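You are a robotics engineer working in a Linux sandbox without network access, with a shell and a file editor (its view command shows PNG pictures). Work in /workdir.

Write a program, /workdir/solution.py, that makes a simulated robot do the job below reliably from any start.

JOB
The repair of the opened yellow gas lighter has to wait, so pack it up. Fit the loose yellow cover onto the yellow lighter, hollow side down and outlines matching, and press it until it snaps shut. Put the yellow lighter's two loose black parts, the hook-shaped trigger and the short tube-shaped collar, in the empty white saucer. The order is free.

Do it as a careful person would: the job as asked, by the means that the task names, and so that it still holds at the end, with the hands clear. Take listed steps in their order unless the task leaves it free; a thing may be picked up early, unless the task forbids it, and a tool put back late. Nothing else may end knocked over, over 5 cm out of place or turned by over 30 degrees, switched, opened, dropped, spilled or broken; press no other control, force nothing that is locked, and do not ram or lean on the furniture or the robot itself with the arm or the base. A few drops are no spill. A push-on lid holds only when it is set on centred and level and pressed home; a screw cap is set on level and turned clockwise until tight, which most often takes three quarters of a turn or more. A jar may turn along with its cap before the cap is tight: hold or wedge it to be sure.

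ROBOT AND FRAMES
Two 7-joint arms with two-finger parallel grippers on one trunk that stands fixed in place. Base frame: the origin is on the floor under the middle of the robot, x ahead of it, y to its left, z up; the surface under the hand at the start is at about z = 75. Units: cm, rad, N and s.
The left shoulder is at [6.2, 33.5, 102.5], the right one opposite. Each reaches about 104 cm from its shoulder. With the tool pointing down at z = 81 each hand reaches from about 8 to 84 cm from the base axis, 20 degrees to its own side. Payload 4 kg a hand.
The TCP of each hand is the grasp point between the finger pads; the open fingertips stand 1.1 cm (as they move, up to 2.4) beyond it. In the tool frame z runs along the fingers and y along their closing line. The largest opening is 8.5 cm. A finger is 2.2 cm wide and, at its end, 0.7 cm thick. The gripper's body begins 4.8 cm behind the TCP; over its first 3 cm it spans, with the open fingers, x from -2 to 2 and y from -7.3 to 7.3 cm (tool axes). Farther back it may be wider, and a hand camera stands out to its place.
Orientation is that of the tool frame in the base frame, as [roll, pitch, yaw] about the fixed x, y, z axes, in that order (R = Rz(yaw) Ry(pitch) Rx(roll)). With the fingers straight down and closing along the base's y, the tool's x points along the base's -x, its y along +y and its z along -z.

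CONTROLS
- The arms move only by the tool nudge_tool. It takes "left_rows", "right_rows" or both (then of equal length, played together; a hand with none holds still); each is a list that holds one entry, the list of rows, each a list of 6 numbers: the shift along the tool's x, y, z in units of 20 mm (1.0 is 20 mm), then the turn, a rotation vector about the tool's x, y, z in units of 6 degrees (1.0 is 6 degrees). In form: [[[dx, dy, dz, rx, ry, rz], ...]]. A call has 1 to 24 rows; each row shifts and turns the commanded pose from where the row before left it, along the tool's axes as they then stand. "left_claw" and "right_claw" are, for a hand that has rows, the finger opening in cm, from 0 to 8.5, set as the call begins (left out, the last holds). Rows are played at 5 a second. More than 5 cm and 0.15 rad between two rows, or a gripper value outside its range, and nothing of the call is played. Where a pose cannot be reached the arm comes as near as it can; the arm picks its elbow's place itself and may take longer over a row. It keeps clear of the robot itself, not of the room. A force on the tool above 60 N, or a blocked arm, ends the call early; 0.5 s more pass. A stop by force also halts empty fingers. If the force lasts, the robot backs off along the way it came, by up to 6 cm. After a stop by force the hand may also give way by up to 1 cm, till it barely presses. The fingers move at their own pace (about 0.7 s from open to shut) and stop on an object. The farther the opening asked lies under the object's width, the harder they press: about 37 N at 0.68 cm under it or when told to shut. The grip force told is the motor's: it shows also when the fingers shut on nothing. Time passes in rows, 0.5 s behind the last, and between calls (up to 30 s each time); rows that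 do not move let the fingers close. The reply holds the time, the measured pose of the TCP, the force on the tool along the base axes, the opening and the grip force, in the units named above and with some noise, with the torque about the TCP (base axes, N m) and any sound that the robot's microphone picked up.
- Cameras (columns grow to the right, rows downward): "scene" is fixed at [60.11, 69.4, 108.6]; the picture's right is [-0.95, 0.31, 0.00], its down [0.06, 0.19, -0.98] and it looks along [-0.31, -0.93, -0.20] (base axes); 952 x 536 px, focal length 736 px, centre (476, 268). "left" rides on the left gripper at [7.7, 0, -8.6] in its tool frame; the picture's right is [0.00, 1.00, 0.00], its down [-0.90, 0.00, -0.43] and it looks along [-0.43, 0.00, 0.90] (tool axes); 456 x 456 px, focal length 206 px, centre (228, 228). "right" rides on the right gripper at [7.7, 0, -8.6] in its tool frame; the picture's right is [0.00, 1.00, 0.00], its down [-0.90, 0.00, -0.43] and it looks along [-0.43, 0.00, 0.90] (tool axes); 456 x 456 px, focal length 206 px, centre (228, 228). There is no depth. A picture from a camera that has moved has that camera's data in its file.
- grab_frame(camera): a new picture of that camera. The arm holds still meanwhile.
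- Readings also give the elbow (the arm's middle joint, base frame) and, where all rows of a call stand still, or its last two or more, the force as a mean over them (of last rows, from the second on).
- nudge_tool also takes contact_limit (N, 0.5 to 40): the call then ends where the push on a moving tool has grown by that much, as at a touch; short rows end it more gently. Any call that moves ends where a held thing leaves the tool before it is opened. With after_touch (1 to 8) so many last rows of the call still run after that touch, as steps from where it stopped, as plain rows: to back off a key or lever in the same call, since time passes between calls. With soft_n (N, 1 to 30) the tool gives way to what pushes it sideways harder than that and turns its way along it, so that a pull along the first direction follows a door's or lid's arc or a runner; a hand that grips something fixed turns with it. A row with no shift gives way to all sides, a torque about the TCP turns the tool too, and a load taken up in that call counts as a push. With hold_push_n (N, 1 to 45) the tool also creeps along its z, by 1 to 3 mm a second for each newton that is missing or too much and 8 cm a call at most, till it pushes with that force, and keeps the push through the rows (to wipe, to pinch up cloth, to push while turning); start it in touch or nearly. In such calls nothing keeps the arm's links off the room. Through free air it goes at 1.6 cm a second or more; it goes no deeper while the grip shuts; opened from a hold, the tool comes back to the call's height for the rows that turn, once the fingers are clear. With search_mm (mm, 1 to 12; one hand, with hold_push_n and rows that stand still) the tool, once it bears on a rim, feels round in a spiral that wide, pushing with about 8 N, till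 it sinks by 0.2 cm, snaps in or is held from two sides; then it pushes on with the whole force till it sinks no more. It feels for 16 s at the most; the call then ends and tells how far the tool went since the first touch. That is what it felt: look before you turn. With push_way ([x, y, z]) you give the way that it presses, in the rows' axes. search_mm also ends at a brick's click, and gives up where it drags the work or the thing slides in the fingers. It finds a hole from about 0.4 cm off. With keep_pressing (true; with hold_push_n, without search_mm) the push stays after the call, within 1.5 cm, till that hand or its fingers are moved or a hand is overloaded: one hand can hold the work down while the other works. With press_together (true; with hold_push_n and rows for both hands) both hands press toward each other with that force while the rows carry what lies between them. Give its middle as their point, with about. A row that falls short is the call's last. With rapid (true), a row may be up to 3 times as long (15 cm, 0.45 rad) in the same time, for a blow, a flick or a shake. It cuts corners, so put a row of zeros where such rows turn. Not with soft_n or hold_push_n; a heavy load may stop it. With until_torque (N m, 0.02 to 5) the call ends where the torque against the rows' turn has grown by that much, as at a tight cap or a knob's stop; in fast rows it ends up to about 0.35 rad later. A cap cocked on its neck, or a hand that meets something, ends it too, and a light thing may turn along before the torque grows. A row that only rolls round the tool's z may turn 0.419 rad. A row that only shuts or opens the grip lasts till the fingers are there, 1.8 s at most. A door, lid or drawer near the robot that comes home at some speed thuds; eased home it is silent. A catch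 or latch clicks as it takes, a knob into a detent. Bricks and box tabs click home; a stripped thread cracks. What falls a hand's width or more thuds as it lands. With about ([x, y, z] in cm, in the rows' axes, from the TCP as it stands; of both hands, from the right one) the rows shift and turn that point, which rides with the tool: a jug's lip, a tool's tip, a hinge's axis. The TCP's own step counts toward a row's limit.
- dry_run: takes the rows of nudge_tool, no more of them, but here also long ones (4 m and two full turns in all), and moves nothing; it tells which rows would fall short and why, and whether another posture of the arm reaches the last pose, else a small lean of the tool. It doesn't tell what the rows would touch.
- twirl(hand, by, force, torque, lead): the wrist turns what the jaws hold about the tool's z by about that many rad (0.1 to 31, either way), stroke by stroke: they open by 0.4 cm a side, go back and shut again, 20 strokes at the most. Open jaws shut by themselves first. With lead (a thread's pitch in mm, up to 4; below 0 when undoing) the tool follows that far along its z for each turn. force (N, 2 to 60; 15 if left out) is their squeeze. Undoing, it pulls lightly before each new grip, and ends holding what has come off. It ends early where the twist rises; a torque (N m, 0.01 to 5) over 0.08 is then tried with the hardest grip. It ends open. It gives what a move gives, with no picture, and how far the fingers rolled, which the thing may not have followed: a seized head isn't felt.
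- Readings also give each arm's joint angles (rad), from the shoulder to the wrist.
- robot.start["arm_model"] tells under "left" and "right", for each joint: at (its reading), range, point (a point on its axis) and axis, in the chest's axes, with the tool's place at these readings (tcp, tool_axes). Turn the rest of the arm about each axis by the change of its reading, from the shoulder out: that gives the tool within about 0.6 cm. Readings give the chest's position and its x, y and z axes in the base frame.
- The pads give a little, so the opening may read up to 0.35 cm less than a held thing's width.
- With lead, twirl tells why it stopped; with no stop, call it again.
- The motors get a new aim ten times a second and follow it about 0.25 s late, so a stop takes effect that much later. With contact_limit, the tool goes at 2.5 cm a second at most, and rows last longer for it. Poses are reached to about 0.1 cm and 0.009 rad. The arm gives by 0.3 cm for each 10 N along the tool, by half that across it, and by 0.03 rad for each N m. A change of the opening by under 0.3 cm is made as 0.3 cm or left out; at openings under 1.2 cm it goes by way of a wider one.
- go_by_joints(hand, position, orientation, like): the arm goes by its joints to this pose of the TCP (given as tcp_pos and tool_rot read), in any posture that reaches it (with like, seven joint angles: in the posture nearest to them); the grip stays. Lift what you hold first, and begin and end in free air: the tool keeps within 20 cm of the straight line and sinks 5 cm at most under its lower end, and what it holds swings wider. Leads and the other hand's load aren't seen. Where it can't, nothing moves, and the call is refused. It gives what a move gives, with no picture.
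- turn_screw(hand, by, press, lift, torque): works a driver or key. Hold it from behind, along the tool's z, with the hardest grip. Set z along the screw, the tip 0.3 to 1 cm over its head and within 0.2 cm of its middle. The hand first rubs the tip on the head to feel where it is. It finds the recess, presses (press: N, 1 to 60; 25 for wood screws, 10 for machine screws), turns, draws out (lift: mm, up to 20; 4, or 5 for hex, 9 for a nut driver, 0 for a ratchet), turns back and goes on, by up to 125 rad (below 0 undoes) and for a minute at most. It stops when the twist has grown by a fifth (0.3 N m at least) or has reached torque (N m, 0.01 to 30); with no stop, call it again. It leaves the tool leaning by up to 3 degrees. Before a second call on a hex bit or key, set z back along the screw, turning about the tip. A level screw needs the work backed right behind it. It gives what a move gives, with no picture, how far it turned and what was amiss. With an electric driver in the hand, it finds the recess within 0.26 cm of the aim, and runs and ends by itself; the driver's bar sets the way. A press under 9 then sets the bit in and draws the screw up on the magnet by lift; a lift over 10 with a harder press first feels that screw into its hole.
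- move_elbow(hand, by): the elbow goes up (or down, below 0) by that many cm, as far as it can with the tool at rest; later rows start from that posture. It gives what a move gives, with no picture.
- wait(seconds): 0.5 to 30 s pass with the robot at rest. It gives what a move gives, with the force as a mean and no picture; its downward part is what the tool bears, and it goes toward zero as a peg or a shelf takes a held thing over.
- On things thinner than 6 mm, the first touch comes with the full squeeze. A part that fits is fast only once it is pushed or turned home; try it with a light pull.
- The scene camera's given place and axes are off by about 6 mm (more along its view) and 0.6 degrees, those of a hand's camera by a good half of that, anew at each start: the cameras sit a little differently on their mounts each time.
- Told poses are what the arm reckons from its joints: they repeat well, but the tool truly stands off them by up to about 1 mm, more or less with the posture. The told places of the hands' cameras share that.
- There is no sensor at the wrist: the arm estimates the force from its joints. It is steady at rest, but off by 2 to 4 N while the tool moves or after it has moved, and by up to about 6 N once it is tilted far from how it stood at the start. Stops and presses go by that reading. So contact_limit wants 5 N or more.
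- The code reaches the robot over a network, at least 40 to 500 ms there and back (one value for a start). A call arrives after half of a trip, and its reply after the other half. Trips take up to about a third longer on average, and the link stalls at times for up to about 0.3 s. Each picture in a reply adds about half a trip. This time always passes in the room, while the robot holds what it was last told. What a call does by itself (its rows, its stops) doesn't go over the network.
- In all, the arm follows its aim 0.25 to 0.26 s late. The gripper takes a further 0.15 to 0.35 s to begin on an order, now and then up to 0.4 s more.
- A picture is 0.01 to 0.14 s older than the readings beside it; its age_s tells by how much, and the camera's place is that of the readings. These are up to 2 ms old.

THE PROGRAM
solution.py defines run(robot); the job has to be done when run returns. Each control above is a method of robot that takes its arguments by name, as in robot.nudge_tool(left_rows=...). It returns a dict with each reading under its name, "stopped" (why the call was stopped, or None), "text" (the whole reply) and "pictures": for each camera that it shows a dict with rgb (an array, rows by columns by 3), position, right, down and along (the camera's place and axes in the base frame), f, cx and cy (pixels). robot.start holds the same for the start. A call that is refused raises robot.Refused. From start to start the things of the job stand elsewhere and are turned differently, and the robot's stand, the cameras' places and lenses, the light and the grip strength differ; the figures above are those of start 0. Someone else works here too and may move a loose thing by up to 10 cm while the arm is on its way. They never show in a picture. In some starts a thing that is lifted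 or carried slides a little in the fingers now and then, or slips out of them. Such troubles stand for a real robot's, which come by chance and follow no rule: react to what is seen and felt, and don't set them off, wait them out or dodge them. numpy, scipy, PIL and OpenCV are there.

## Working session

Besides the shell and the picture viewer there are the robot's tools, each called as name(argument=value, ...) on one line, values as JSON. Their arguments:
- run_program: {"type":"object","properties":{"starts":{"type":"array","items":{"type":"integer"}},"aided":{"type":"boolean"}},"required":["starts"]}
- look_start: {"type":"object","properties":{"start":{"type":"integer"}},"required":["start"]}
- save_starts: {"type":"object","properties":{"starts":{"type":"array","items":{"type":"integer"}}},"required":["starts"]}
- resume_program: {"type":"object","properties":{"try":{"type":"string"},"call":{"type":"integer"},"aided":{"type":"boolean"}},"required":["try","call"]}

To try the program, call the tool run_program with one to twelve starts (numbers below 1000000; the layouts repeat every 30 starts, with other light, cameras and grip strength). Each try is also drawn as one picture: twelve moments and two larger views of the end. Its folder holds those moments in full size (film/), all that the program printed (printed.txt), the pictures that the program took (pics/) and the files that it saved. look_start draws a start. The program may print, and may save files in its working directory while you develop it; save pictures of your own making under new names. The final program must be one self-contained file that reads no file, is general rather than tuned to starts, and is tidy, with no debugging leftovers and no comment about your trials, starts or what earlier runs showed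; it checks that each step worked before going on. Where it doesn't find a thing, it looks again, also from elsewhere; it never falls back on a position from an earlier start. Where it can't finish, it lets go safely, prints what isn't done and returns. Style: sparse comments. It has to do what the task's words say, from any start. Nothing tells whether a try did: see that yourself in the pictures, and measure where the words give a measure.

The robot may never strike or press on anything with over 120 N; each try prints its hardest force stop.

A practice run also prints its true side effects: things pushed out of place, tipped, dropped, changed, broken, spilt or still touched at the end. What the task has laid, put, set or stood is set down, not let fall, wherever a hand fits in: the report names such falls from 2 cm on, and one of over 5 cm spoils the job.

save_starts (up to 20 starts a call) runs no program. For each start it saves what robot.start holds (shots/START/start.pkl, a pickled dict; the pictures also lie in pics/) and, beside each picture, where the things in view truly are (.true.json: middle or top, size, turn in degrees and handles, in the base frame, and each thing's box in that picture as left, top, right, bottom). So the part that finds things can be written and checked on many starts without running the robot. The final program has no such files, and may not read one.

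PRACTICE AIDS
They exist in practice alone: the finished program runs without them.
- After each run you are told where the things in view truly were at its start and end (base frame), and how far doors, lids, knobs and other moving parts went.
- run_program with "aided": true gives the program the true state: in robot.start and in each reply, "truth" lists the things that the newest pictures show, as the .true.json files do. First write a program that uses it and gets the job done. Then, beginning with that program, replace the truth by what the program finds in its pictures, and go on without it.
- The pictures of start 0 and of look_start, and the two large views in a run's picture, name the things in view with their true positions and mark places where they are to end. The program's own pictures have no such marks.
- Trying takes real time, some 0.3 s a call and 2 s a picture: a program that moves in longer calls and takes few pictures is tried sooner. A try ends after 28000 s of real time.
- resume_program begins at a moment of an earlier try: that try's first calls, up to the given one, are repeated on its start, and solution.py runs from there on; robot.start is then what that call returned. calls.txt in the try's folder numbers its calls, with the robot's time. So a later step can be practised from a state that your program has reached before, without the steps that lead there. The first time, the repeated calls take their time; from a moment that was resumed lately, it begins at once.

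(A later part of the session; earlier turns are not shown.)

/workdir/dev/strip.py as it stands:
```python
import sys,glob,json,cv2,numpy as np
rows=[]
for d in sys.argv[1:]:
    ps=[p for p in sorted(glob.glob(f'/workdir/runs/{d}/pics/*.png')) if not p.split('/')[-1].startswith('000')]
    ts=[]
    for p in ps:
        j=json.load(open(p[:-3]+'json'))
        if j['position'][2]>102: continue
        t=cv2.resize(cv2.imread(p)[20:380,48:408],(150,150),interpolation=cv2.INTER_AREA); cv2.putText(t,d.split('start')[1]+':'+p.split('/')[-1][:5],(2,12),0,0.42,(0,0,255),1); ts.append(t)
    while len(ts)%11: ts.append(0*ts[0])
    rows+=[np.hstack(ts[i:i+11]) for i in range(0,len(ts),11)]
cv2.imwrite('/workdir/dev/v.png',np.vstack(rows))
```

```bash
cd /workdir && sed -n 520,1049p solution.py
```

```text
            with contextlib.suppress(self.body.robot.Refused):
                self.body.readings = self.body.robot.go_by_joints(
                    hand=self.side, position=self.rest[:3, 3].tolist(), orientation=[np.pi, 0, 0], like=REST_JOINTS)
            self.aim = self.measured()

    def feel(self, goal, force=5.0, step=0.12):
        """Creeps toward a pose and tells whether something was met on the way."""
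        return not self.go(goal, step=step, contact_limit=force) and bool(self.body.readings['stopped'])

    def set_claw(self, opening):
        self.play([[0.0] * 6] * 5, opening)

    def holds(self):
        return self.opening > 0.6 and self.read('finger_force') > 5

    def release(self):
        self.set_claw(min(self.opening + 1.2, 8.5))
        self.go(at_height(self.aim, HOVER))

    def put_down(self):
        self.feel(at_height(self.aim, TABLE + 1), step=0.2)
        self.release()

    def let_go(self):
        if self.holds():
            self.put_down()
        else:
            self.release()

    def look(self):
        """A new view, which also tells more finely than the readings where the hand stands."""
        picture = self.body.robot.grab_frame(camera=self.side)['pictures'][self.side]
        view = View(picture, self.opening)
        self.aim = view.frame @ np.linalg.inv(self.mount)
        view.position += self.aim[:3, :3] @ (0, self.camera_shift, self.camera_rise)
        return view

    def look_down_on(self, frame, height):
        """Looks with the empty hand from a height, with the place in the open part of the picture."""
        above = pose(*frame[:2, 3], TABLE + height, self.bearing(frame))
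        self.travel(self.eased(above @ pose(x=-4)), claw=8.5)
        return self.look()


class Body:
    def __init__(self, robot):
        self.robot, self.readings = robot, robot.start
        self.snapped = False
        self.arms = [Arm(self, 'left'), Arm(self, 'right')]

    def nudge(self, **arguments):
        self.readings = self.robot.nudge_tool(**arguments)
        self.snapped |= 'snap' in str(self.readings.get('heard'))

    def nearest_arm(self, frame):
        return min(self.arms, key=lambda arm: abs(np.linalg.norm(frame[:2, 3] - arm.shoulder[:2]) - 40))


class Survey:
    """Pairs of views from high above the table, taken when needed and from new places each round."""

    STATIONS = [(0, pose(38, 18, 103)), (1, pose(38, -20, 103)), (1, pose(54, -4, 103, lean=(0, -0.3)))]
    CHANGES = [pose(), pose(-3, 9, 2, 0.6), pose(-3, -9, 2, -0.6)]

    def __init__(self, body):
        self.body = body
        self.changes = itertools.cycle(self.CHANGES)
        self.pairs = []

    def forget(self):
        self.pairs = []

    def take(self):
        change = next(self.changes)
        for index, station in self.STATIONS:
            arm = self.body.arms[index]
            pair = []
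            for offset in (-4, 4):
                arm.travel(pose(*change[:3, 3]) @ station @ pose(y=offset, yaw=angles(change)[0]), claw=8.5)
                pair.append(arm.look())
            self.pairs.append(pair)

    def sightings(self, detect):
        """Poses on which both views of a pair agree, as they do only for things on the table."""
        for _ in self.CHANGES:
            if not self.pairs:
                self.take()
            agreed = []
            for first, second in self.pairs:
                centre = first.position[:2] + 15 * first.axes[:2, 2]
                others = detect(second, centre, 32)
                agreed += [(score + other_score, frame) for score, frame in detect(first, centre, 32)
                           for other_score, other in others if distance(frame, other) < 0.8]
            told = []
            for _, frame in sorted(agreed, key=lambda item: -item[0]):
                if all(distance(frame, earlier) > 3 for earlier in told):
                    told.append(frame)
                    yield frame
            self.forget()


class CoverJob:
    def __init__(self, body, survey):
        self.body, self.survey = body, survey
        self.cover = self.lighter = self.home = None
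        self.arm = self.flip = None
        self.pressed = False
        self.misses = 0

    @property
    def grip(self):
        return COVER_GRIP @ self.flip

    @property
    def steep(self):
        """The cover leans from the table up onto the lighter, which leaves both its edges free."""
        return tilt(self.cover) > 0.27

    def run(self):
        """Tells whether the cover has snapped onto the lighter."""
        for _ in range(25):
            if self.lighter is None:
                self.lighter = self.find('lighter')
            if self.cover is None:
                self.cover = self.find('cover')
            if self.cover is None or self.lighter is None:
                return False
            # Cover and lighter can be compared finely only when seen with the same turn of the hand.
            if self.arm is None or mismatch(self.cover, self.lighter) > 4:
                self.choose_grip()
            if self.sight_cover():
                self.next_step()
            if self.body.snapped:
                return self.check()
            self.survey.forget()
        return False

    def next_step(self):
        blocked = not self.steep and self.clearance(self.cover @ self.grip, COVER_WIDTH, COVER_OPENING) < -0.3
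        pinch = self.free_pinch() if blocked or self.misses % 3 == 2 else None
        if self.cover[2, 3] == ON_LIGHTER and mismatch(self.cover, self.lighter) < 0.6 and not self.pressed:
            self.press_with_fingertips()
        elif pinch is not None:
            self.pull_clear(*pinch)
        elif self.pick():
            self.fit()

    def find(self, name):
        for guess in self.survey.sightings(lambda view, *area: see_shells(view, name, *area)):
            seen = self.look_closer(self.body.nearest_arm(guess), name, guess)
            if seen is not None:
                return seen
        return None

    def look_closer(self, arm, name, guess):
        lean = 0.1 if name == 'cover' else 0.005
        return best(see_shells(arm.look_down_on(guess, 16), name, guess[:2, 3], 16, spread=(0.8, lean, lean)))

    def choose_grip(self):
        def effort(option):
            arm, flip = option
            change = arm is not self.arm or flip is not self.flip
            return change + sum(arm.strain(frame @ COVER_GRIP @ flip) for frame in (self.cover, self.lighter))

        self.arm, self.flip = min(itertools.product(self.body.arms, FLIPS), key=effort)

    def over_lighter(self, points):
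        local = placed(np.linalg.inv(self.lighter), points)[:, :2].tolist()
        return np.array([cv2.pointPolygonTest(LIGHTER_WITH_BARREL, point, True) > -0.3 for point in local])

    def clearance(self, hand, *openings):
        """How far the fingertips would stay above the table and the lighter."""
        tips = fingertips(hand, *openings)
        return (tips[:, 2] - np.where(self.over_lighter(tips), ON_LIGHTER, TABLE)).min()

    def sight_cover(self):
        """Follows the cover until it is seen from right above its grip."""
        for _ in range(4):
            self.arm.travel(levelled(self.cover @ self.grip, HOVER), claw=8.5)
            seen = see_cover(self.arm.look(), self.cover[:2, 3], self.lighter)
            if seen is not None and mismatch(seen, self.cover) < 1.5:
                self.take_sighting(seen)
                return True
            self.cover = self.look_closer(self.arm, 'cover', self.cover) if seen is None else seen
            if self.cover is None:
                break
        return False

    def take_sighting(self, cover):
        """A level cover away from the lighter lies on the table, which tells the camera's true height."""
        apart = not self.over_lighter(placed(cover, SHELL[:, :3])).any()
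        rise = self.arm.camera_rise + TABLE - cover[2, 3]
        if apart and tilt(cover) < 0.05 and abs(rise) < 1.2:
            self.arm.camera_rise = rise
        if tilt(cover) < 0.06 and abs(rise - self.arm.camera_rise) < 0.35:
            cover = levelled(cover, TABLE)
        elif tilt(cover) < 0.11 and mismatch(cover, self.lighter) < 0.8:
            cover = levelled(cover, ON_LIGHTER)
        self.cover = cover
        if self.home is None:
            self.home = levelled(cover, TABLE)

    def grip_pose(self):
        if not self.steep:
            return self.cover @ self.grip
        # Leaning as far as the cover does, the lower finger would meet the table above the cover's edge.
        yaw, lean = angles(self.cover)
        hand = pose(*self.cover[:3, 3], yaw, GRIP_LEAN * lean / tilt(self.cover)) @ self.grip
        return raised(hand, TABLE - fingertips(hand, COVER_WIDTH)[:, 2].min())

    def pick(self):
        arm, goal = self.arm, self.grip_pose()
        depth = 1.2 if self.cover[2, 3] == TABLE or self.steep else 0.1
        # The tips come down as the fingers close, so the hand backs off by as much from a touch.
        travel = tip_reach(COVER_WIDTH) - tip_reach(COVER_OPENING) - 0.7 * tilt(goal)
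        if arm.go(raised(goal, 1.6), claw=COVER_OPENING) and arm.feel(raised(goal, -depth)):
            arm.go(at_height(goal, arm.aim[2, 3] + travel))
        if arm.aim[2, 3] < goal[2, 3] + 0.35:
            arm.set_claw(COVER_WIDTH - 0.9)
            if arm.holds() and abs(arm.opening - COVER_WIDTH) < 0.5:
                self.pressed, self.misses = False, 0
                return True
        self.misses += 1
        arm.go(arm.aim, claw=COVER_OPENING)
        arm.release()
        return False

    def free_pinch(self):
        """Hand pose, grip and width for a bar of the cover that can be taken without the lighter."""
        options = []
        for bar, width in COVER_BARS:
            pinch = pose(z=tip_reach(width)) @ self.flip
            hand = levelled(self.cover @ bar @ pose(z=SHELL_DEPTH / 2), (self.cover @ bar)[2, 3]) @ pinch
            if self.clearance(hand, width, width + 1.1) > (-0.01 if self.cover[2, 3] == TABLE else 0.1):
                options.append((hand, bar @ pinch, width))
        return max(options, key=lambda option: abs((np.linalg.inv(self.lighter) @ option[0])[1, 3]), default=None)

    def pull_clear(self, hand, grip, width):
        """Where the fingers can't get round the cover, takes it back to its place by one of its bars."""
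        arm = self.arm
        arm.go(raised(hand, 2.0), claw=width + 1.1)
        if arm.feel(raised(hand, -0.15)):
            arm.go(at_height(hand, arm.aim[2, 3] + 0.08))
        arm.set_claw(0)
        lifted = arm.opening > width - 0.5 and arm.go(at_height(arm.aim, CARRY), step=1)
        if lifted and arm.go(at_height(self.home @ grip, CARRY), step=3):
            arm.put_down()
        else:
            arm.release()
        self.cover = levelled(arm.aim @ np.linalg.inv(grip), TABLE)
        self.misses += 1

    def fit(self):
        arm, touched = self.arm, self.cover[2, 3] != TABLE
        for _ in range(4):
            arm.go(at_height(arm.aim, CARRY), claw=0, step=1)
            last_seen = self.lighter
            held = self.sight_both() if arm.holds() else None
            if self.lighter is None and touched:
                # The lighter has stuck to the cover, so both go back to its place.
                self.lighter = last_seen
                self.set_down(last_seen)
                return
            # A cover that was taken leaning sits askew in the fingers and needs a new grip.
            if held is None or self.steep:
                break
            if self.lower_cover(held):
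                arm.feel(raised(arm.aim, -1.5), force=22, step=0.1)
                arm.release()
                self.cover = self.lighter
                return
            touched = True
        self.set_down(self.home)

    def set_down(self, place):
        arm = self.arm
        if arm.holds() and arm.go(at_height(arm.aim, CARRY), step=1):
            arm.go(at_height(place @ self.grip, CARRY), step=3)
        self.cover = levelled(arm.aim @ np.linalg.inv(self.grip), TABLE)
        arm.let_go()

    def held_cover(self, view):
        """Where the cover sits in the hand, or None if it isn't seen to sit well."""
        to_hand = np.linalg.inv(self.arm.aim)
        expected, spread = np.linalg.inv(self.grip @ to_hand), (0.3, 0.006, 0.03)
        guesses = [expected] + [seen for _, seen in see_shells(view, 'cover', expected[:2, 3], 2, expected[2, 3])]
        starts = [expected @ levelled(np.linalg.inv(expected) @ guess, 0) for guess in guesses]
        cover, share = max((fit_shell(view, 'cover', start, spread) for start in starts), key=lambda fit: fit[1])
        free_to_roll = fit_shell(view, 'cover', cover, (0.3, 0.1, 0.03))[0]
        if share < 0.38 or tilt(to_hand @ free_to_roll) > 0.1 or mismatch(cover, expected) > 1.2:
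            return None
        return self.centre_camera(view, to_hand @ cover)

    def centre_camera(self, view, held):
        """The fingers centre the cover, which tells how far the camera sits to one side."""
        shift = -(held @ self.grip)[1, 3]
        self.arm.camera_shift += shift
        view.position += shift * self.arm.aim[:3, 1]
        return pose(y=shift) @ held

    def sight_both(self):
        """Holds the cover beside the lighter and measures both in one picture."""
        arm = self.arm
        for _ in range(5):
            above = levelled(self.lighter @ self.grip, CARRY)
            for side in sorted((above @ pose(-4, y) for y in (-6.5, 6.5)), key=lambda f: distance(f, arm.aim)):
                arm.go(side, step=3)
                if not arm.holds():
                    return None
                view = arm.look()
                held = self.held_cover(view)
                seen = best(see_shells(view, 'lighter', self.lighter[:2, 3], 12, spread=(0.07, 0.005, 0.005)))
                if seen is not None:
                    break
            else:
                self.lighter = None
                return None
            moved, self.lighter = mismatch(seen, self.lighter), seen
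            if held is None or moved < 1.0:
                return held
        return None

    def lower_cover(self, held):
        """Lowers the cover until it touches and tells whether it lies in its seat."""
        arm, seat = self.arm, self.lighter @ np.linalg.inv(held)
        if not (arm.go(at_height(seat, CARRY), step=2) and arm.go(raised(seat, 1.1)) and arm.holds()):
            return False
        view = arm.look()
        cover, share = fit_shell(view, 'cover', arm.aim @ held, (0.1, 0.006, 0.02))
        if share < 0.28 or mismatch(cover, arm.aim @ held) > 0.15:
            return False
        arm.go(raised(seat, 0.7))
        touched = arm.feel(raised(seat, -0.5), step=0.08)
        return touched and arm.holds() and -0.2 < arm.aim[2, 3] - seat[2, 3] < 0.5

    def press_with_fingertips(self):
        self.pressed = True
        spot = levelled(self.cover @ pose(-0.8, -0.4) @ self.flip, HOVER)
        self.arm.go(spot, claw=0)
        self.arm.go(at_height(spot, TABLE + 5.2))
        for force in (30, 40):
            if not self.body.snapped:
                self.arm.feel(at_height(spot, TABLE + 2), force, step=0.15)
        self.arm.go(spot)

    def check(self):
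        """After the snap the cover has to lie on the lighter, with none of the works showing."""
        place = self.lighter[:2, 3], 12, self.lighter[2, 3]
        for height in (10, 16):
            view = self.arm.look_down_on(self.lighter, height)
            if see_shells(view, 'cover', *place) and not see_shells(view, 'lighter', *place):
                return True
        return False


class PartsJob:
    def __init__(self, body, survey):
        self.body, self.survey = body, survey
        self.saucer = None
        self.last_places = {name: [] for name in PART_SHAPES}
        self.misses = {name: [0] * len(grips) for name, grips in PART_GRIPS.items()}

    def run(self):
        """Returns the names of the parts that aren't in the saucer."""
        tries = dict.fromkeys(PART_SHAPES, 8)
        arm = None
        while True:
            stowed = self.inspect_saucer(arm)
            missing = [name for name in PART_SHAPES if name not in (stowed or ())]
            name = next((name for name in missing if tries[name] > 0), None)
            if stowed is None or name is None:
                return missing
            tries[name] -= 1
            sighted = self.find(name)
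            if sighted is None:
                tries[name] = 0
                continue
            arm = sighted[0]
            if self.pick(name, *sighted):
                self.lay_in_saucer(arm)
            self.last_places[name] = [levelled(arm.aim, TABLE)]
            self.survey.forget()

    def inspect_saucer(self, arm):
        known = [] if self.saucer is None else [self.saucer]
        for guess in itertools.chain(known, self.survey.sightings(see_saucers)):
            for _ in range(2):
                view = (arm or self.body.nearest_arm(guess)).look_down_on(guess, 16)
                saucer = best(see_saucers(view, guess[:2, 3], 12, 0.65))
                if saucer is None:
                    break
                if distance(saucer, guess) < 3:
                    self.saucer = saucer
                    return parts_in_saucer(view, saucer)
                guess = saucer
        return None

    def over_saucer(self, arm, z):
        above = pose(*self.saucer[:2, 3], z, arm.bearing(self.saucer))
        return arm.eased(above)

    def choose_grip(self, name, part, plan=None):
        """The arm, hand pose and opening for the grip that is easiest to reach and has most room."""
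        options = []
        for index, (spot, width, dislike) in enumerate(PART_GRIPS[name]):
            grip = levelled(part @ spot, TABLE + 0.5)
            opening = width + 1.7
            cost = dislike + 0.8 * self.misses[name][index]
            if plan is not None:
                room = (width / 2 + 0.5, opening / 2 + 0.9)
                fingers = plan.box(grip, (-1.3, 1.3), room) | plan.box(grip, (-1.3, 1.3), (-room[1], -room[0]))
                cost += 8 * np.maximum.reduce([plan.yellow, plan.dark, 0.5 * plan.white])[fingers].mean()
            for arm, flip, roll, pitch in itertools.product(
                    self.body.arms, FLIPS, (0, 0.12, -0.12), (0, 0.15, 0.3, -0.15, -0.3, -0.45, -0.6)):
                hand = grip @ flip @ pose(lean=(roll, pitch)) @ pose(x=-0.9 * pitch, z=1.9)
                reach = np.linalg.norm(self.saucer[:2, 3] - arm.shoulder[:2])
                effort = (arm.strain(hand) + 2 * abs(pitch) + 6 * abs(roll) + 0.15 * max(reach - 62, 0)
                          + 0.01 * min(distance(hand, arm.aim), 30) + 0.05 * abs(arm.twist(hand) - arm.twist(arm.aim)))
                options.append((cost + effort, arm, hand, opening, index))
        return min(options, key=lambda option: option[0])[1:]

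    def outside_saucer(self, frames):
        return (frame for frame in frames if distance(frame, self.saucer) > SAUCER_RADIUS - 1)

    def sightings(self, name):
        """Places from the survey that hold up from high above, where a tall thing hides its own dark foot."""
        for part in self.outside_saucer(self.survey.sightings(lambda view, *area: see_parts(view, name, *area))):
            arm = self.choose_grip(name, part)[0]
            for _ in range(3):
                found = see_parts(arm.look_down_on(part, SAFE_HEIGHT), name, part[:2, 3], 10)
                seen = min(self.outside_saucer(f for _, f in found), key=lambda f: distance(f, part), default=None)
                if seen is None:
                    break
                if distance(seen, part) < 2:
                    yield seen
                    break
                part = seen

    def look_at(self, name, part, arm, hand):
        """Looks for a part from right above its grip and, failing that, from higher up."""
        arm.travel(at_height(hand, HOVER), claw=8.5)
        frames, plan = confirm_parts(arm.look(), name, part[:2, 3])
        if not list(self.outside_saucer(frames)):
            frames, plan = confirm_parts(arm.look_down_on(part, 15), name, part[:2, 3])
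        return next(self.outside_saucer(frames), None), plan

    def find(self, name):
        """Follows sightings of a part until a close look shows it where it was expected."""
        for part in itertools.chain(self.outside_saucer(self.last_places[name]), self.sightings(name)):
            grip = self.choose_grip(name, part)
            for _ in range(4):
                arm, hand = grip[:2]
                seen, plan = self.look_at(name, part, arm, hand)
                if seen is None:
                    break
                grip = self.choose_grip(name, seen, plan)
                if grip[0] is arm and distance(seen, part) < 1.5:
                    return grip
                part = seen
        return None

    def pick(self, name, arm, hand, opening, index):
        landing = raised(hand, TABLE - fingertips(hand, opening)[:, 2].min())
        arm.go(at_height(landing, HOVER), claw=opening)
        touched = arm.go(raised(landing, 2.0)) and arm.feel(raised(landing, -0.8), step=0.14)
        if touched and arm.aim[2, 3] < landing[2, 3] + 0.45:
            arm.go(at_height(landing, arm.aim[2, 3] + 0.1 + tip_reach(opening - 1.7) - tip_reach(opening)))
            arm.set_claw(0)
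            if arm.holds() and arm.go(raised(arm.aim, 3.4), step=1) and arm.holds():
                return True
        self.misses[name][index] += 1
        arm.release()
        return False

    def lay_in_saucer(self, arm):
        z = arm.aim[2, 3]
        shifts = iter([(-8, 0), (0, 9), (0, -9), (8, 0)])
        shift = (0, 0)
        for _ in range(8):
            hand = self.over_saucer(arm, z)
            camera = (hand @ arm.mount)[:2, 3] - hand[:2, 3]
            arm.go(pose(*(shift - 0.8 * camera)) @ hand, step=3)
            if not arm.holds():
                break
            view = arm.look()
            saucer = best(see_saucers(view, self.saucer[:2, 3], 12, 0.45))
            if saucer is None:
                shift = next(shifts, None)
                if shift is None:
                    break
                continue
            moved, self.saucer, shift = distance(saucer, self.saucer), saucer, (0, 0)
            if moved < 2:
                arm.go(self.free_spot(arm, view, z), step=2)
                break
        arm.let_go()

    def free_spot(self, arm, view, z):
        """A hand pose near the saucer's middle that keeps part and fingers off what lies there."""
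        plan = Plan(view, TABLE + 1.0, 0.15, self.saucer[:2, 3], 9)
        taken = plan.dark * plan.seen * plan.within(self.saucer, 5.5)
        centred = self.over_saucer(arm, z)
        centred = pose(*(1.9 * centred[:2, 2])) @ centred
        half = arm.opening / 2 + 1.3
        options = []
        for x, y in itertools.product(np.arange(-2, 2.1, 0.5), np.arange(-3, 3.1, 0.5)):
            level = pose(*self.saucer[:2, 3], 0, angles(centred)[0]) @ pose(x, y)
            overlap = taken[plan.box(level, (-2.3, 2.3), (-half, half))].sum() * plan.cell ** 2
            cost = 2 * overlap + abs(np.hypot(x, y) - 1.5) + 0.5 * abs(x)
            options.append((cost, pose(*(level[:2, 3] - self.saucer[:2, 3])) @ centred))
        return min(options, key=lambda option: option[0])[1]


def run(robot):
    body = Body(robot)
    survey = Survey(body)
    closed, missing = False, list(PART_SHAPES)
    try:
        closed = CoverJob(body, survey).run()
        missing = PartsJob(body, survey).run()
    except robot.Refused as refusal:
        print(f'The robot refused a move: {refusal}')
    for arm in body.arms:
        if arm.holds():
            arm.put_down()
        arm.park()
    if not closed:
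        print("Not done: the cover isn't snapped onto the lighter.")
    for name in missing:
        print(f"Not done: the {name} isn't in the saucer.")
```

```bash
cd /workdir && python3 dev/strip.py 056_start472 056_start475 056_start476 && cp dev/v.png dev/v_a.png && python3 dev/strip.py 056_start478 056_start479 && cp dev/v.png dev/v_b.png
```

```text
(no output)
```

View /workdir/dev/v_a.png

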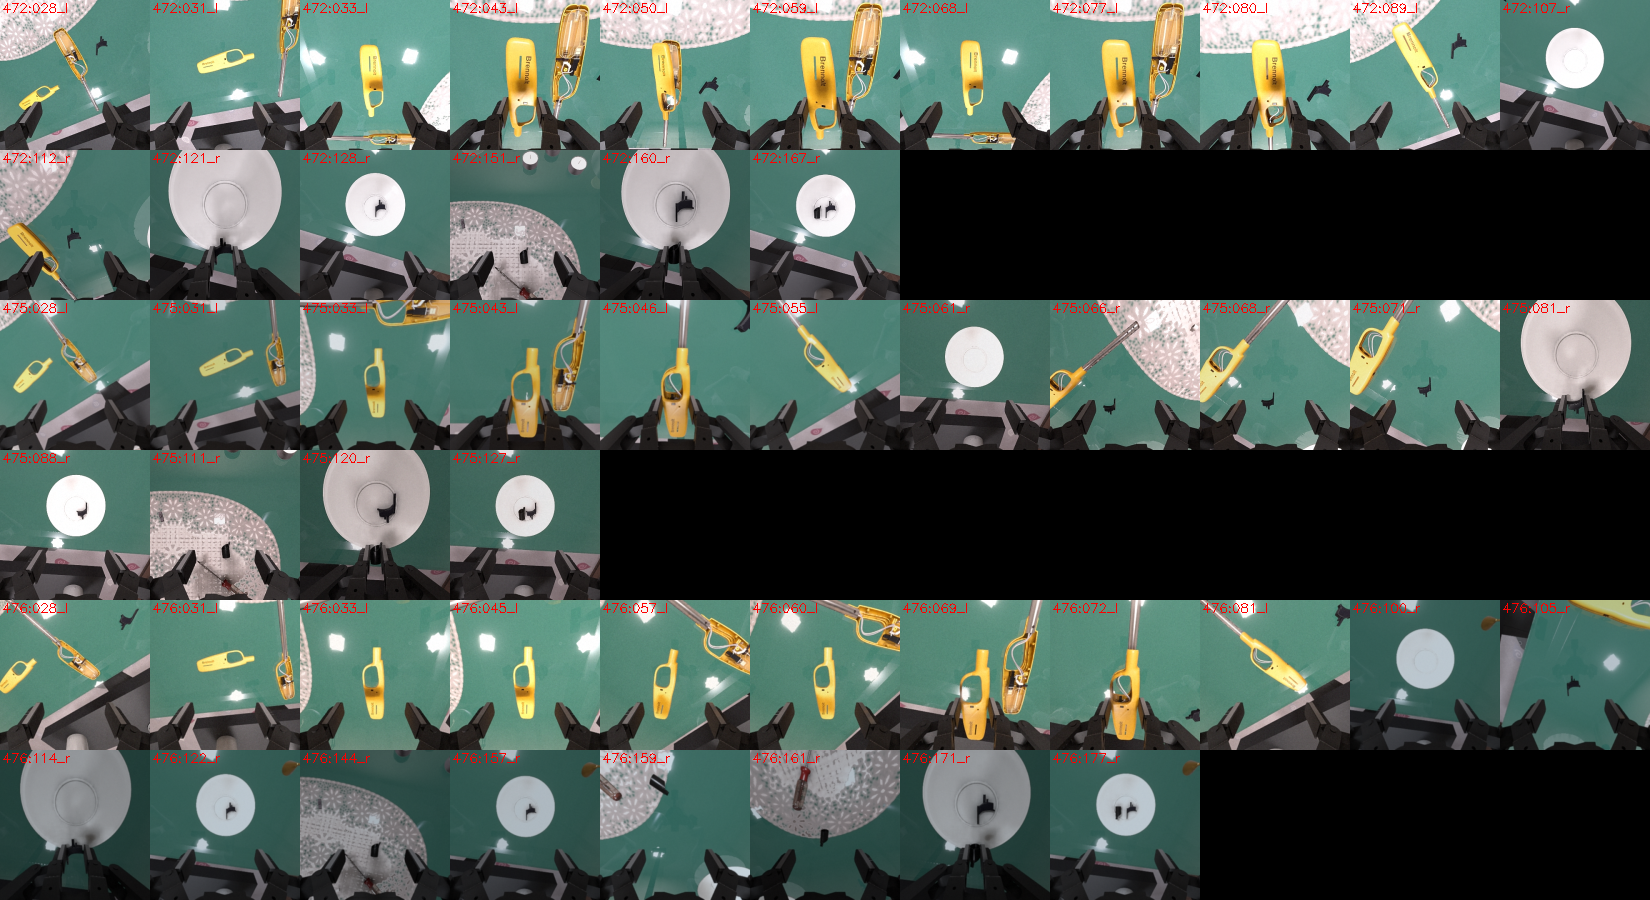

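View /workdir/dev/v_b.png

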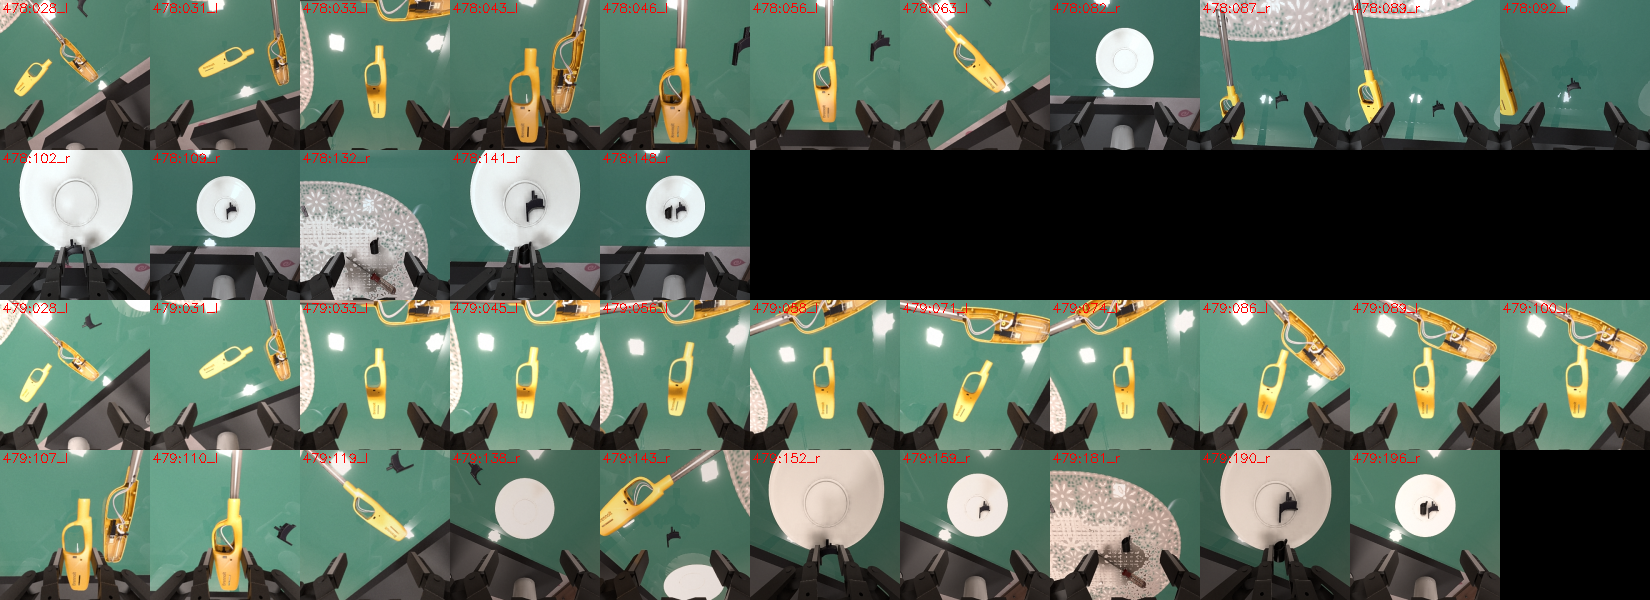

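```bash
cd /workdir && cat dev/build.sh; cat dev/tr.sh; sed -n 1,60p dev/st.py; ls dev; ls runs/056_start479; sed -n 28,100p runs/056_start479/calls.txt | tr '\n' ';'
```

```text
cd /workdir
cat dev/head.py dev/tables.txt dev/vision.py > dev/vis.py
cat dev/vis.py dev/motion.py > dev/core.py
if [ "$1" = final ]; then cp dev/core.py solution.py; else cat dev/core.py dev/hook.py $1 > solution.py; fi
python3 -c "import ast;ast.parse(open('/workdir/solution.py').read())"
for d in "$@"; do echo == $d; sed 's/ J\[.*E\[[^]]*\]//' $d/trace.txt | grep -E '^(see_cover|held_cover|lower_cover|check|pick|pull|press|set_claw \(left (3.30|0)\)|go.*(left the tool|snap))' | sed 's/see_cover.*->/see/; s/| left.*//' | cut -c1-170 | head -${N:-14}; done
import sys,glob,re
for d in sorted(glob.glob('/workdir/runs/%s_*'%sys.argv[1])):
    print('==',d.split('/')[-1]); ev=''
    for l in open(d+'/trace.txt'):
        if l.startswith(('DROP','END')): print('  ',ev); print(' ',l.strip()); ev=''
        elif l.startswith('pick'): ev+='P' if 'True' in l else 'p'
        elif l.startswith('pull'): ev+='N'
        elif l.startswith('press'): ev+='F'
        elif l.startswith('held_cover') and '-> None' in l: ev+='h'
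        elif l.startswith('lower'): ev+='L' if '-> True' in l else 'l'
        elif l.startswith('see_cover') and l.strip().endswith('None'): ev+='?'
        elif 'left the tool' in l: ev+='~'
        elif 'passed its' in l: ev+='!'
a1.py
ba.pkl
ba.py
ba0.py
ba2.pkl
ba2.py
build.sh
cand.py
core.py
ends.py
final_v1.py
final_v2.py
final_v3.py
final_v4.py
final_v5.py
head.py
hook.py
ld.py
lib0.py
lib1.py
m_left0.png
m_left1.png
m_right0.png
m_right1.png
m_scene0.png
m_scene1.png
mont.py
motion.py
motion_v1.py
motion_v2.py
motion_v3.py
motion_v4.py
outline0.pkl
peek.py
r1.py
r10.py
r11.py
r12.py
r2.pkl
r2.py
r3.pkl
r3.py
r4.pkl
r4.py
r5.py
r6.py
r7.py
r8.py
r9.pkl
r9.py
rect.py
reg.pkl
show.py
st.py
strip.py
sum.py
t1.py
t10.py
t11.py
t12.py
t13.py
t14.py
t15.py
t16.py
t17.py
t2.py
t3.py
t4.py
t5.py
t6.py
t7.py
t8.py
t9.py
tables.txt
tr.sh
truth.py
v.png
v032.png
v033.png
v035.png
v036.png
v_a.png
v_b.png
vis.py
vision.py
vision_v1.py
vision_v2.py
x1.py
x11.py
x2.py
x3.py
x4.py
x5.py
x6.py
x7.py
x8.py
x9.py
calls.txt
film
film.png
pics
printed.txt
solution.py
28 62.5 s nudge_tool;29 63.4 s nudge_tool;30 65.7 s nudge_tool;31 67.1 s nudge_tool;32 69.5 s nudge_tool;33 70.5 s nudge_tool;34 72.0 s nudge_tool;35 72.2 s grab_frame;36 74.4 s nudge_tool;37 78.9 s nudge_tool;38 79.8 s nudge_tool;39 82.1 s nudge_tool;40 83.8 s nudge_tool;41 86.2 s nudge_tool;42 87.1 s nudge_tool;43 88.5 s nudge_tool;44 88.8 s grab_frame;45 90.6 s nudge_tool;46 90.9 s grab_frame;47 93.1 s nudge_tool;48 97.3 s nudge_tool;49 98.3 s nudge_tool;50 100.4 s nudge_tool;51 102.1 s nudge_tool;52 103.6 s nudge_tool;53 105.8 s nudge_tool;54 106.8 s nudge_tool;55 108.2 s nudge_tool;56 108.5 s grab_frame;57 110.9 s nudge_tool;58 111.1 s grab_frame;59 113.4 s nudge_tool;60 117.9 s nudge_tool;61 118.8 s nudge_tool;62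 121.0 s nudge_tool;63 122.5 s nudge_tool;64 124.8 s nudge_tool;65 127.1 s nudge_tool;66 128.8 s nudge_tool;67 130.6 s nudge_tool;68 130.8 s grab_frame;69 133.7 s nudge_tool;70 133.9 s grab_frame;71 136.2 s nudge_tool;72 140.3 s nudge_tool;73 141.3 s nudge_tool;74 143.6 s nudge_tool;75 145.3 s nudge_tool;76 147.7 s nudge_tool;77 148.6 s nudge_tool;78 150.3 s nudge_tool;79 150.5 s grab_frame;80 152.8 s nudge_tool;81 156.5 s nudge_tool;82 158.6 s nudge_tool;83 159.9 s nudge_tool;84 162.6 s nudge_tool;85 162.9 s grab_frame;86 165.6 s nudge_tool;87 166.5 s nudge_tool;88 166.7 s grab_frame;89 167.8 s nudge_tool;90 170.6 s nudge_tool;91 173.9 s nudge_tool;92 176.0 s nudge_tool;93 177.1 s nudge_tool;94 179.2 s nudge_tool;95 179.5 s grab_frame;96 183.5 s nudge_tool;97 183.7 s grab_frame;98 185.1 s nudge_tool;99 185.3 s grab_frame;100 186.4 s nudge_tool;
```

```bash
cd /workdir && cat dev/hook.py && sh dev/build.sh && echo built
```

```text
# ---- practice instrumentation ----
import pickle as _pk
np.set_printoptions(precision=2, suppress=True, linewidth=200)
_LOG = []; _TR = open('trace.txt', 'w')
def _f(v):
    if isinstance(v, np.ndarray) and v.shape == (4, 4):
        y, l = np.arctan2(v[1, 0], v[0, 0]), angles(v)[1]
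        return '<%.2f %.2f %.2f y%.1f l%.1f,%.1f>' % (*v[:3, 3], np.degrees(y), *np.degrees(l))
    if isinstance(v, (list, tuple)): return '(' + ' '.join(_f(x) for x in v) + ')'
    if isinstance(v, Arm): return v.side
    if isinstance(v, (float, np.floating)): return '%.2f' % v
    if isinstance(v, (View, Plan)): return '#%s' % getattr(v, 'n', '')
    if isinstance(v, (CoverJob, PartsJob, Survey)) or callable(v): return ''
    return str(v)
def _t(*a): print(*a, file=_TR, flush=True)
def _wrap(owner, name, post=None):
    fn = owner[name] if isinstance(owner, dict) else getattr(owner, name)
    def w(*a, **k):
        r = fn(*a, **k)
        _t(name, _f(a), {x: _f(y) for x, y in k.items()} or '', '->', _f(r), post(*a) if post else '')
        return r
    if isinstance(owner, dict): owner[name] = w
    else: setattr(owner, name, w)
def _st(arm, *a):
    r = arm.body.readings
    tr = ' '.join('%s%s/%s/%s' % (t['name'].split()[-1][:3], t['centre'], t['yaw'], t['tilt']) for t in r.get('truth', []) if t['name'] in ('lighter cover', 'gas lighter')) if arm.aim[2, 3] < 80 else ''
    return 't%.0f z%.2f o%.2f g%.0f F%s %s %s %s' % (r['time'], arm.read('tcp_pos')[2], arm.opening, arm.read('finger_force'), arm.read('contact_force'), (r['stopped'] or '').split('): ')[-1][:32], r.get('heard') or '', tr) + ' J' + str(np.array(arm.read('joint angles'))) + ' E' + str(np.array(arm.read('elbow')).round())
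_look = Arm.look
def _l(self):
    v = _look(self); v.n = len(_LOG)
    _LOG.append(dict(tag=self.side, opening=self.opening, hand=self.aim, pic=dict(rgb=v.rgb.astype(np.uint8), position=v.position, right=v.axes[:, 0], down=v.axes[:, 1], along=v.axes[:, 2], f=v.focal, cx=228., cy=228.)))
    _t('look', v.n, _f(self.aim)); return v
Arm.look = _l
for _n in ('go', 'set_claw'): _wrap(Arm, _n, _st)
for _n in ('see_shells', 'see_cover', 'see_saucers', 'see_parts', 'confirm_parts', 'parts_in_saucer'): _wrap(globals(), _n)
for _n in ('pick', 'held_cover', 'sight_both', 'lower_cover', 'check', 'press_with_fingertips', 'pull_clear', 'clearance', 'take_sighting'): _wrap(CoverJob, _n, lambda j, *a: '| %s %s rise%.2f shift%.2f' % (j.arm.side, 'flip' if j.flip[0, 0] < 0 else '', j.arm.camera_rise, j.arm.camera_shift))
for _n in ('pick', 'find', 'choose_grip'): _wrap(PartsJob, _n)
_nudge = Body.nudge
def _nd(self, **a):
    _nudge(self, **a)
    if 'short' in self.readings['text'] or 'reach' in self.readings['text']: _t('TEXT', self.readings['text'][:400].replace('\n', ' '))
Body.nudge = _nd
_trav = Arm.travel
def _tv(self, *a, **k):
    if self.winding > 1.25: _t('WOUND', self.side, _f(self.aim), self.read('joint angles'))
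    _trav(self, *a, **k)
Arm.travel = _tv
_park = Arm.park
def _pk2(self):
    n = self.body.readings['time']; _park(self); _t('parked', self.side, self.read('joint angles'), _f(self.aim))
Arm.park = _pk2
_run = run
def run(robot):
    try: _run(robot)
    finally: _pk.dump(_LOG, open('log.pkl', 'wb')); print('pictures', len(_LOG))
built
```

run_program(starts=[479], aided=true)

```text
start 479: the program ran to its end; ended at 230 s after 123 calls; force stops 0; side effects: none; picture: runs/057_start479/film.png
truly, at the start (base frame, cm): gas lighter middle [38.1, 5.5, 75.7], turned 0.0 degrees; lighter trigger middle [35.6, -3.6, 75.4], turned 140.0 degrees; parts saucer middle [33.5, -17.3, 76.0], turned -173.0 degrees; lighter collar middle [69.0, -6.6, 75.9], turned -174.0 degrees; small screwdriver middle [62.5, -5.7, 75.8], turned 51.0 degrees; lighter cover middle [37.5, 18.7, 75.5], turned -90.0 degrees; tape roll middle [62.2, 29.5, 76.3], turned -70.0 degrees; nozzle insulator middle [58.7, -0.5, 75.4], turned -62.0 degrees; tweezers middle [55.5, 42.6, 75.4], turned -8.0 degrees; tweezer arm middle [55.0, 43.1, 75.4], turned to -0.0 degrees (shut 0.0, open 4.0); tape strip middle [66.6, 35.4, 75.3], turned -82.0 degrees; tape strip middle [66.4, 37.2, 75.3], turned -82.0 degrees; ignition wire middle [35.5, 5.8, 76.1]; gas hose middle [34.8, 5.5, 75.6]; tape tile middle [68.5, 37.5, 75.1], turned -82.0 degrees; yellow lighter gas lever middle [31.6, 5.1, 76.1], slid to -0.0 (shut 0.0, open 0.4)
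truly, at the end (base frame, cm): gas lighter middle [38.2, 5.5, 75.7], turned 0.0 degrees; lighter trigger middle [34.9, -19.7, 76.0], turned 107.0 degrees; parts saucer middle [34.1, -18.0, 76.0], turned -174.0 degrees; lighter collar middle [34.5, -17.3, 76.3], turned -152.0 degrees; pliers middle [54.8, 51.2, 75.8], turned -22.0 degrees; tweezers middle [55.5, 42.6, 75.4], turned -8.0 degrees; tweezer arm middle [55.0, 43.1, 75.4], turned to -0.0 degrees (shut 0.0, open 4.0); candle snuffer middle [53.6, -56.7, 76.6], turned -78.0 degrees; tape roll middle [62.2, 29.5, 76.3], turned -70.0 degrees
truly, parts that move: tweezer arm turns from 0 (shut) to 4 (open) degrees: -0 at the start, -0 to -0 on the way, -0 at the end; yellow lighter gas lever slides from 0 (shut) to 4 (open) mm: -0 at the start, -0 to -0 on the way, -0 at the end; yellow lighter flame lever turns from -14 (shut) to 14 (open) degrees: 0 at the start, 0 to 0 on the way, 0 at the end; yellow lighter igniter button slides from 0 (shut) to 4 (open) mm: -0 at the start, -0 to -0 on the way, -0 at the end
pictures 34
```

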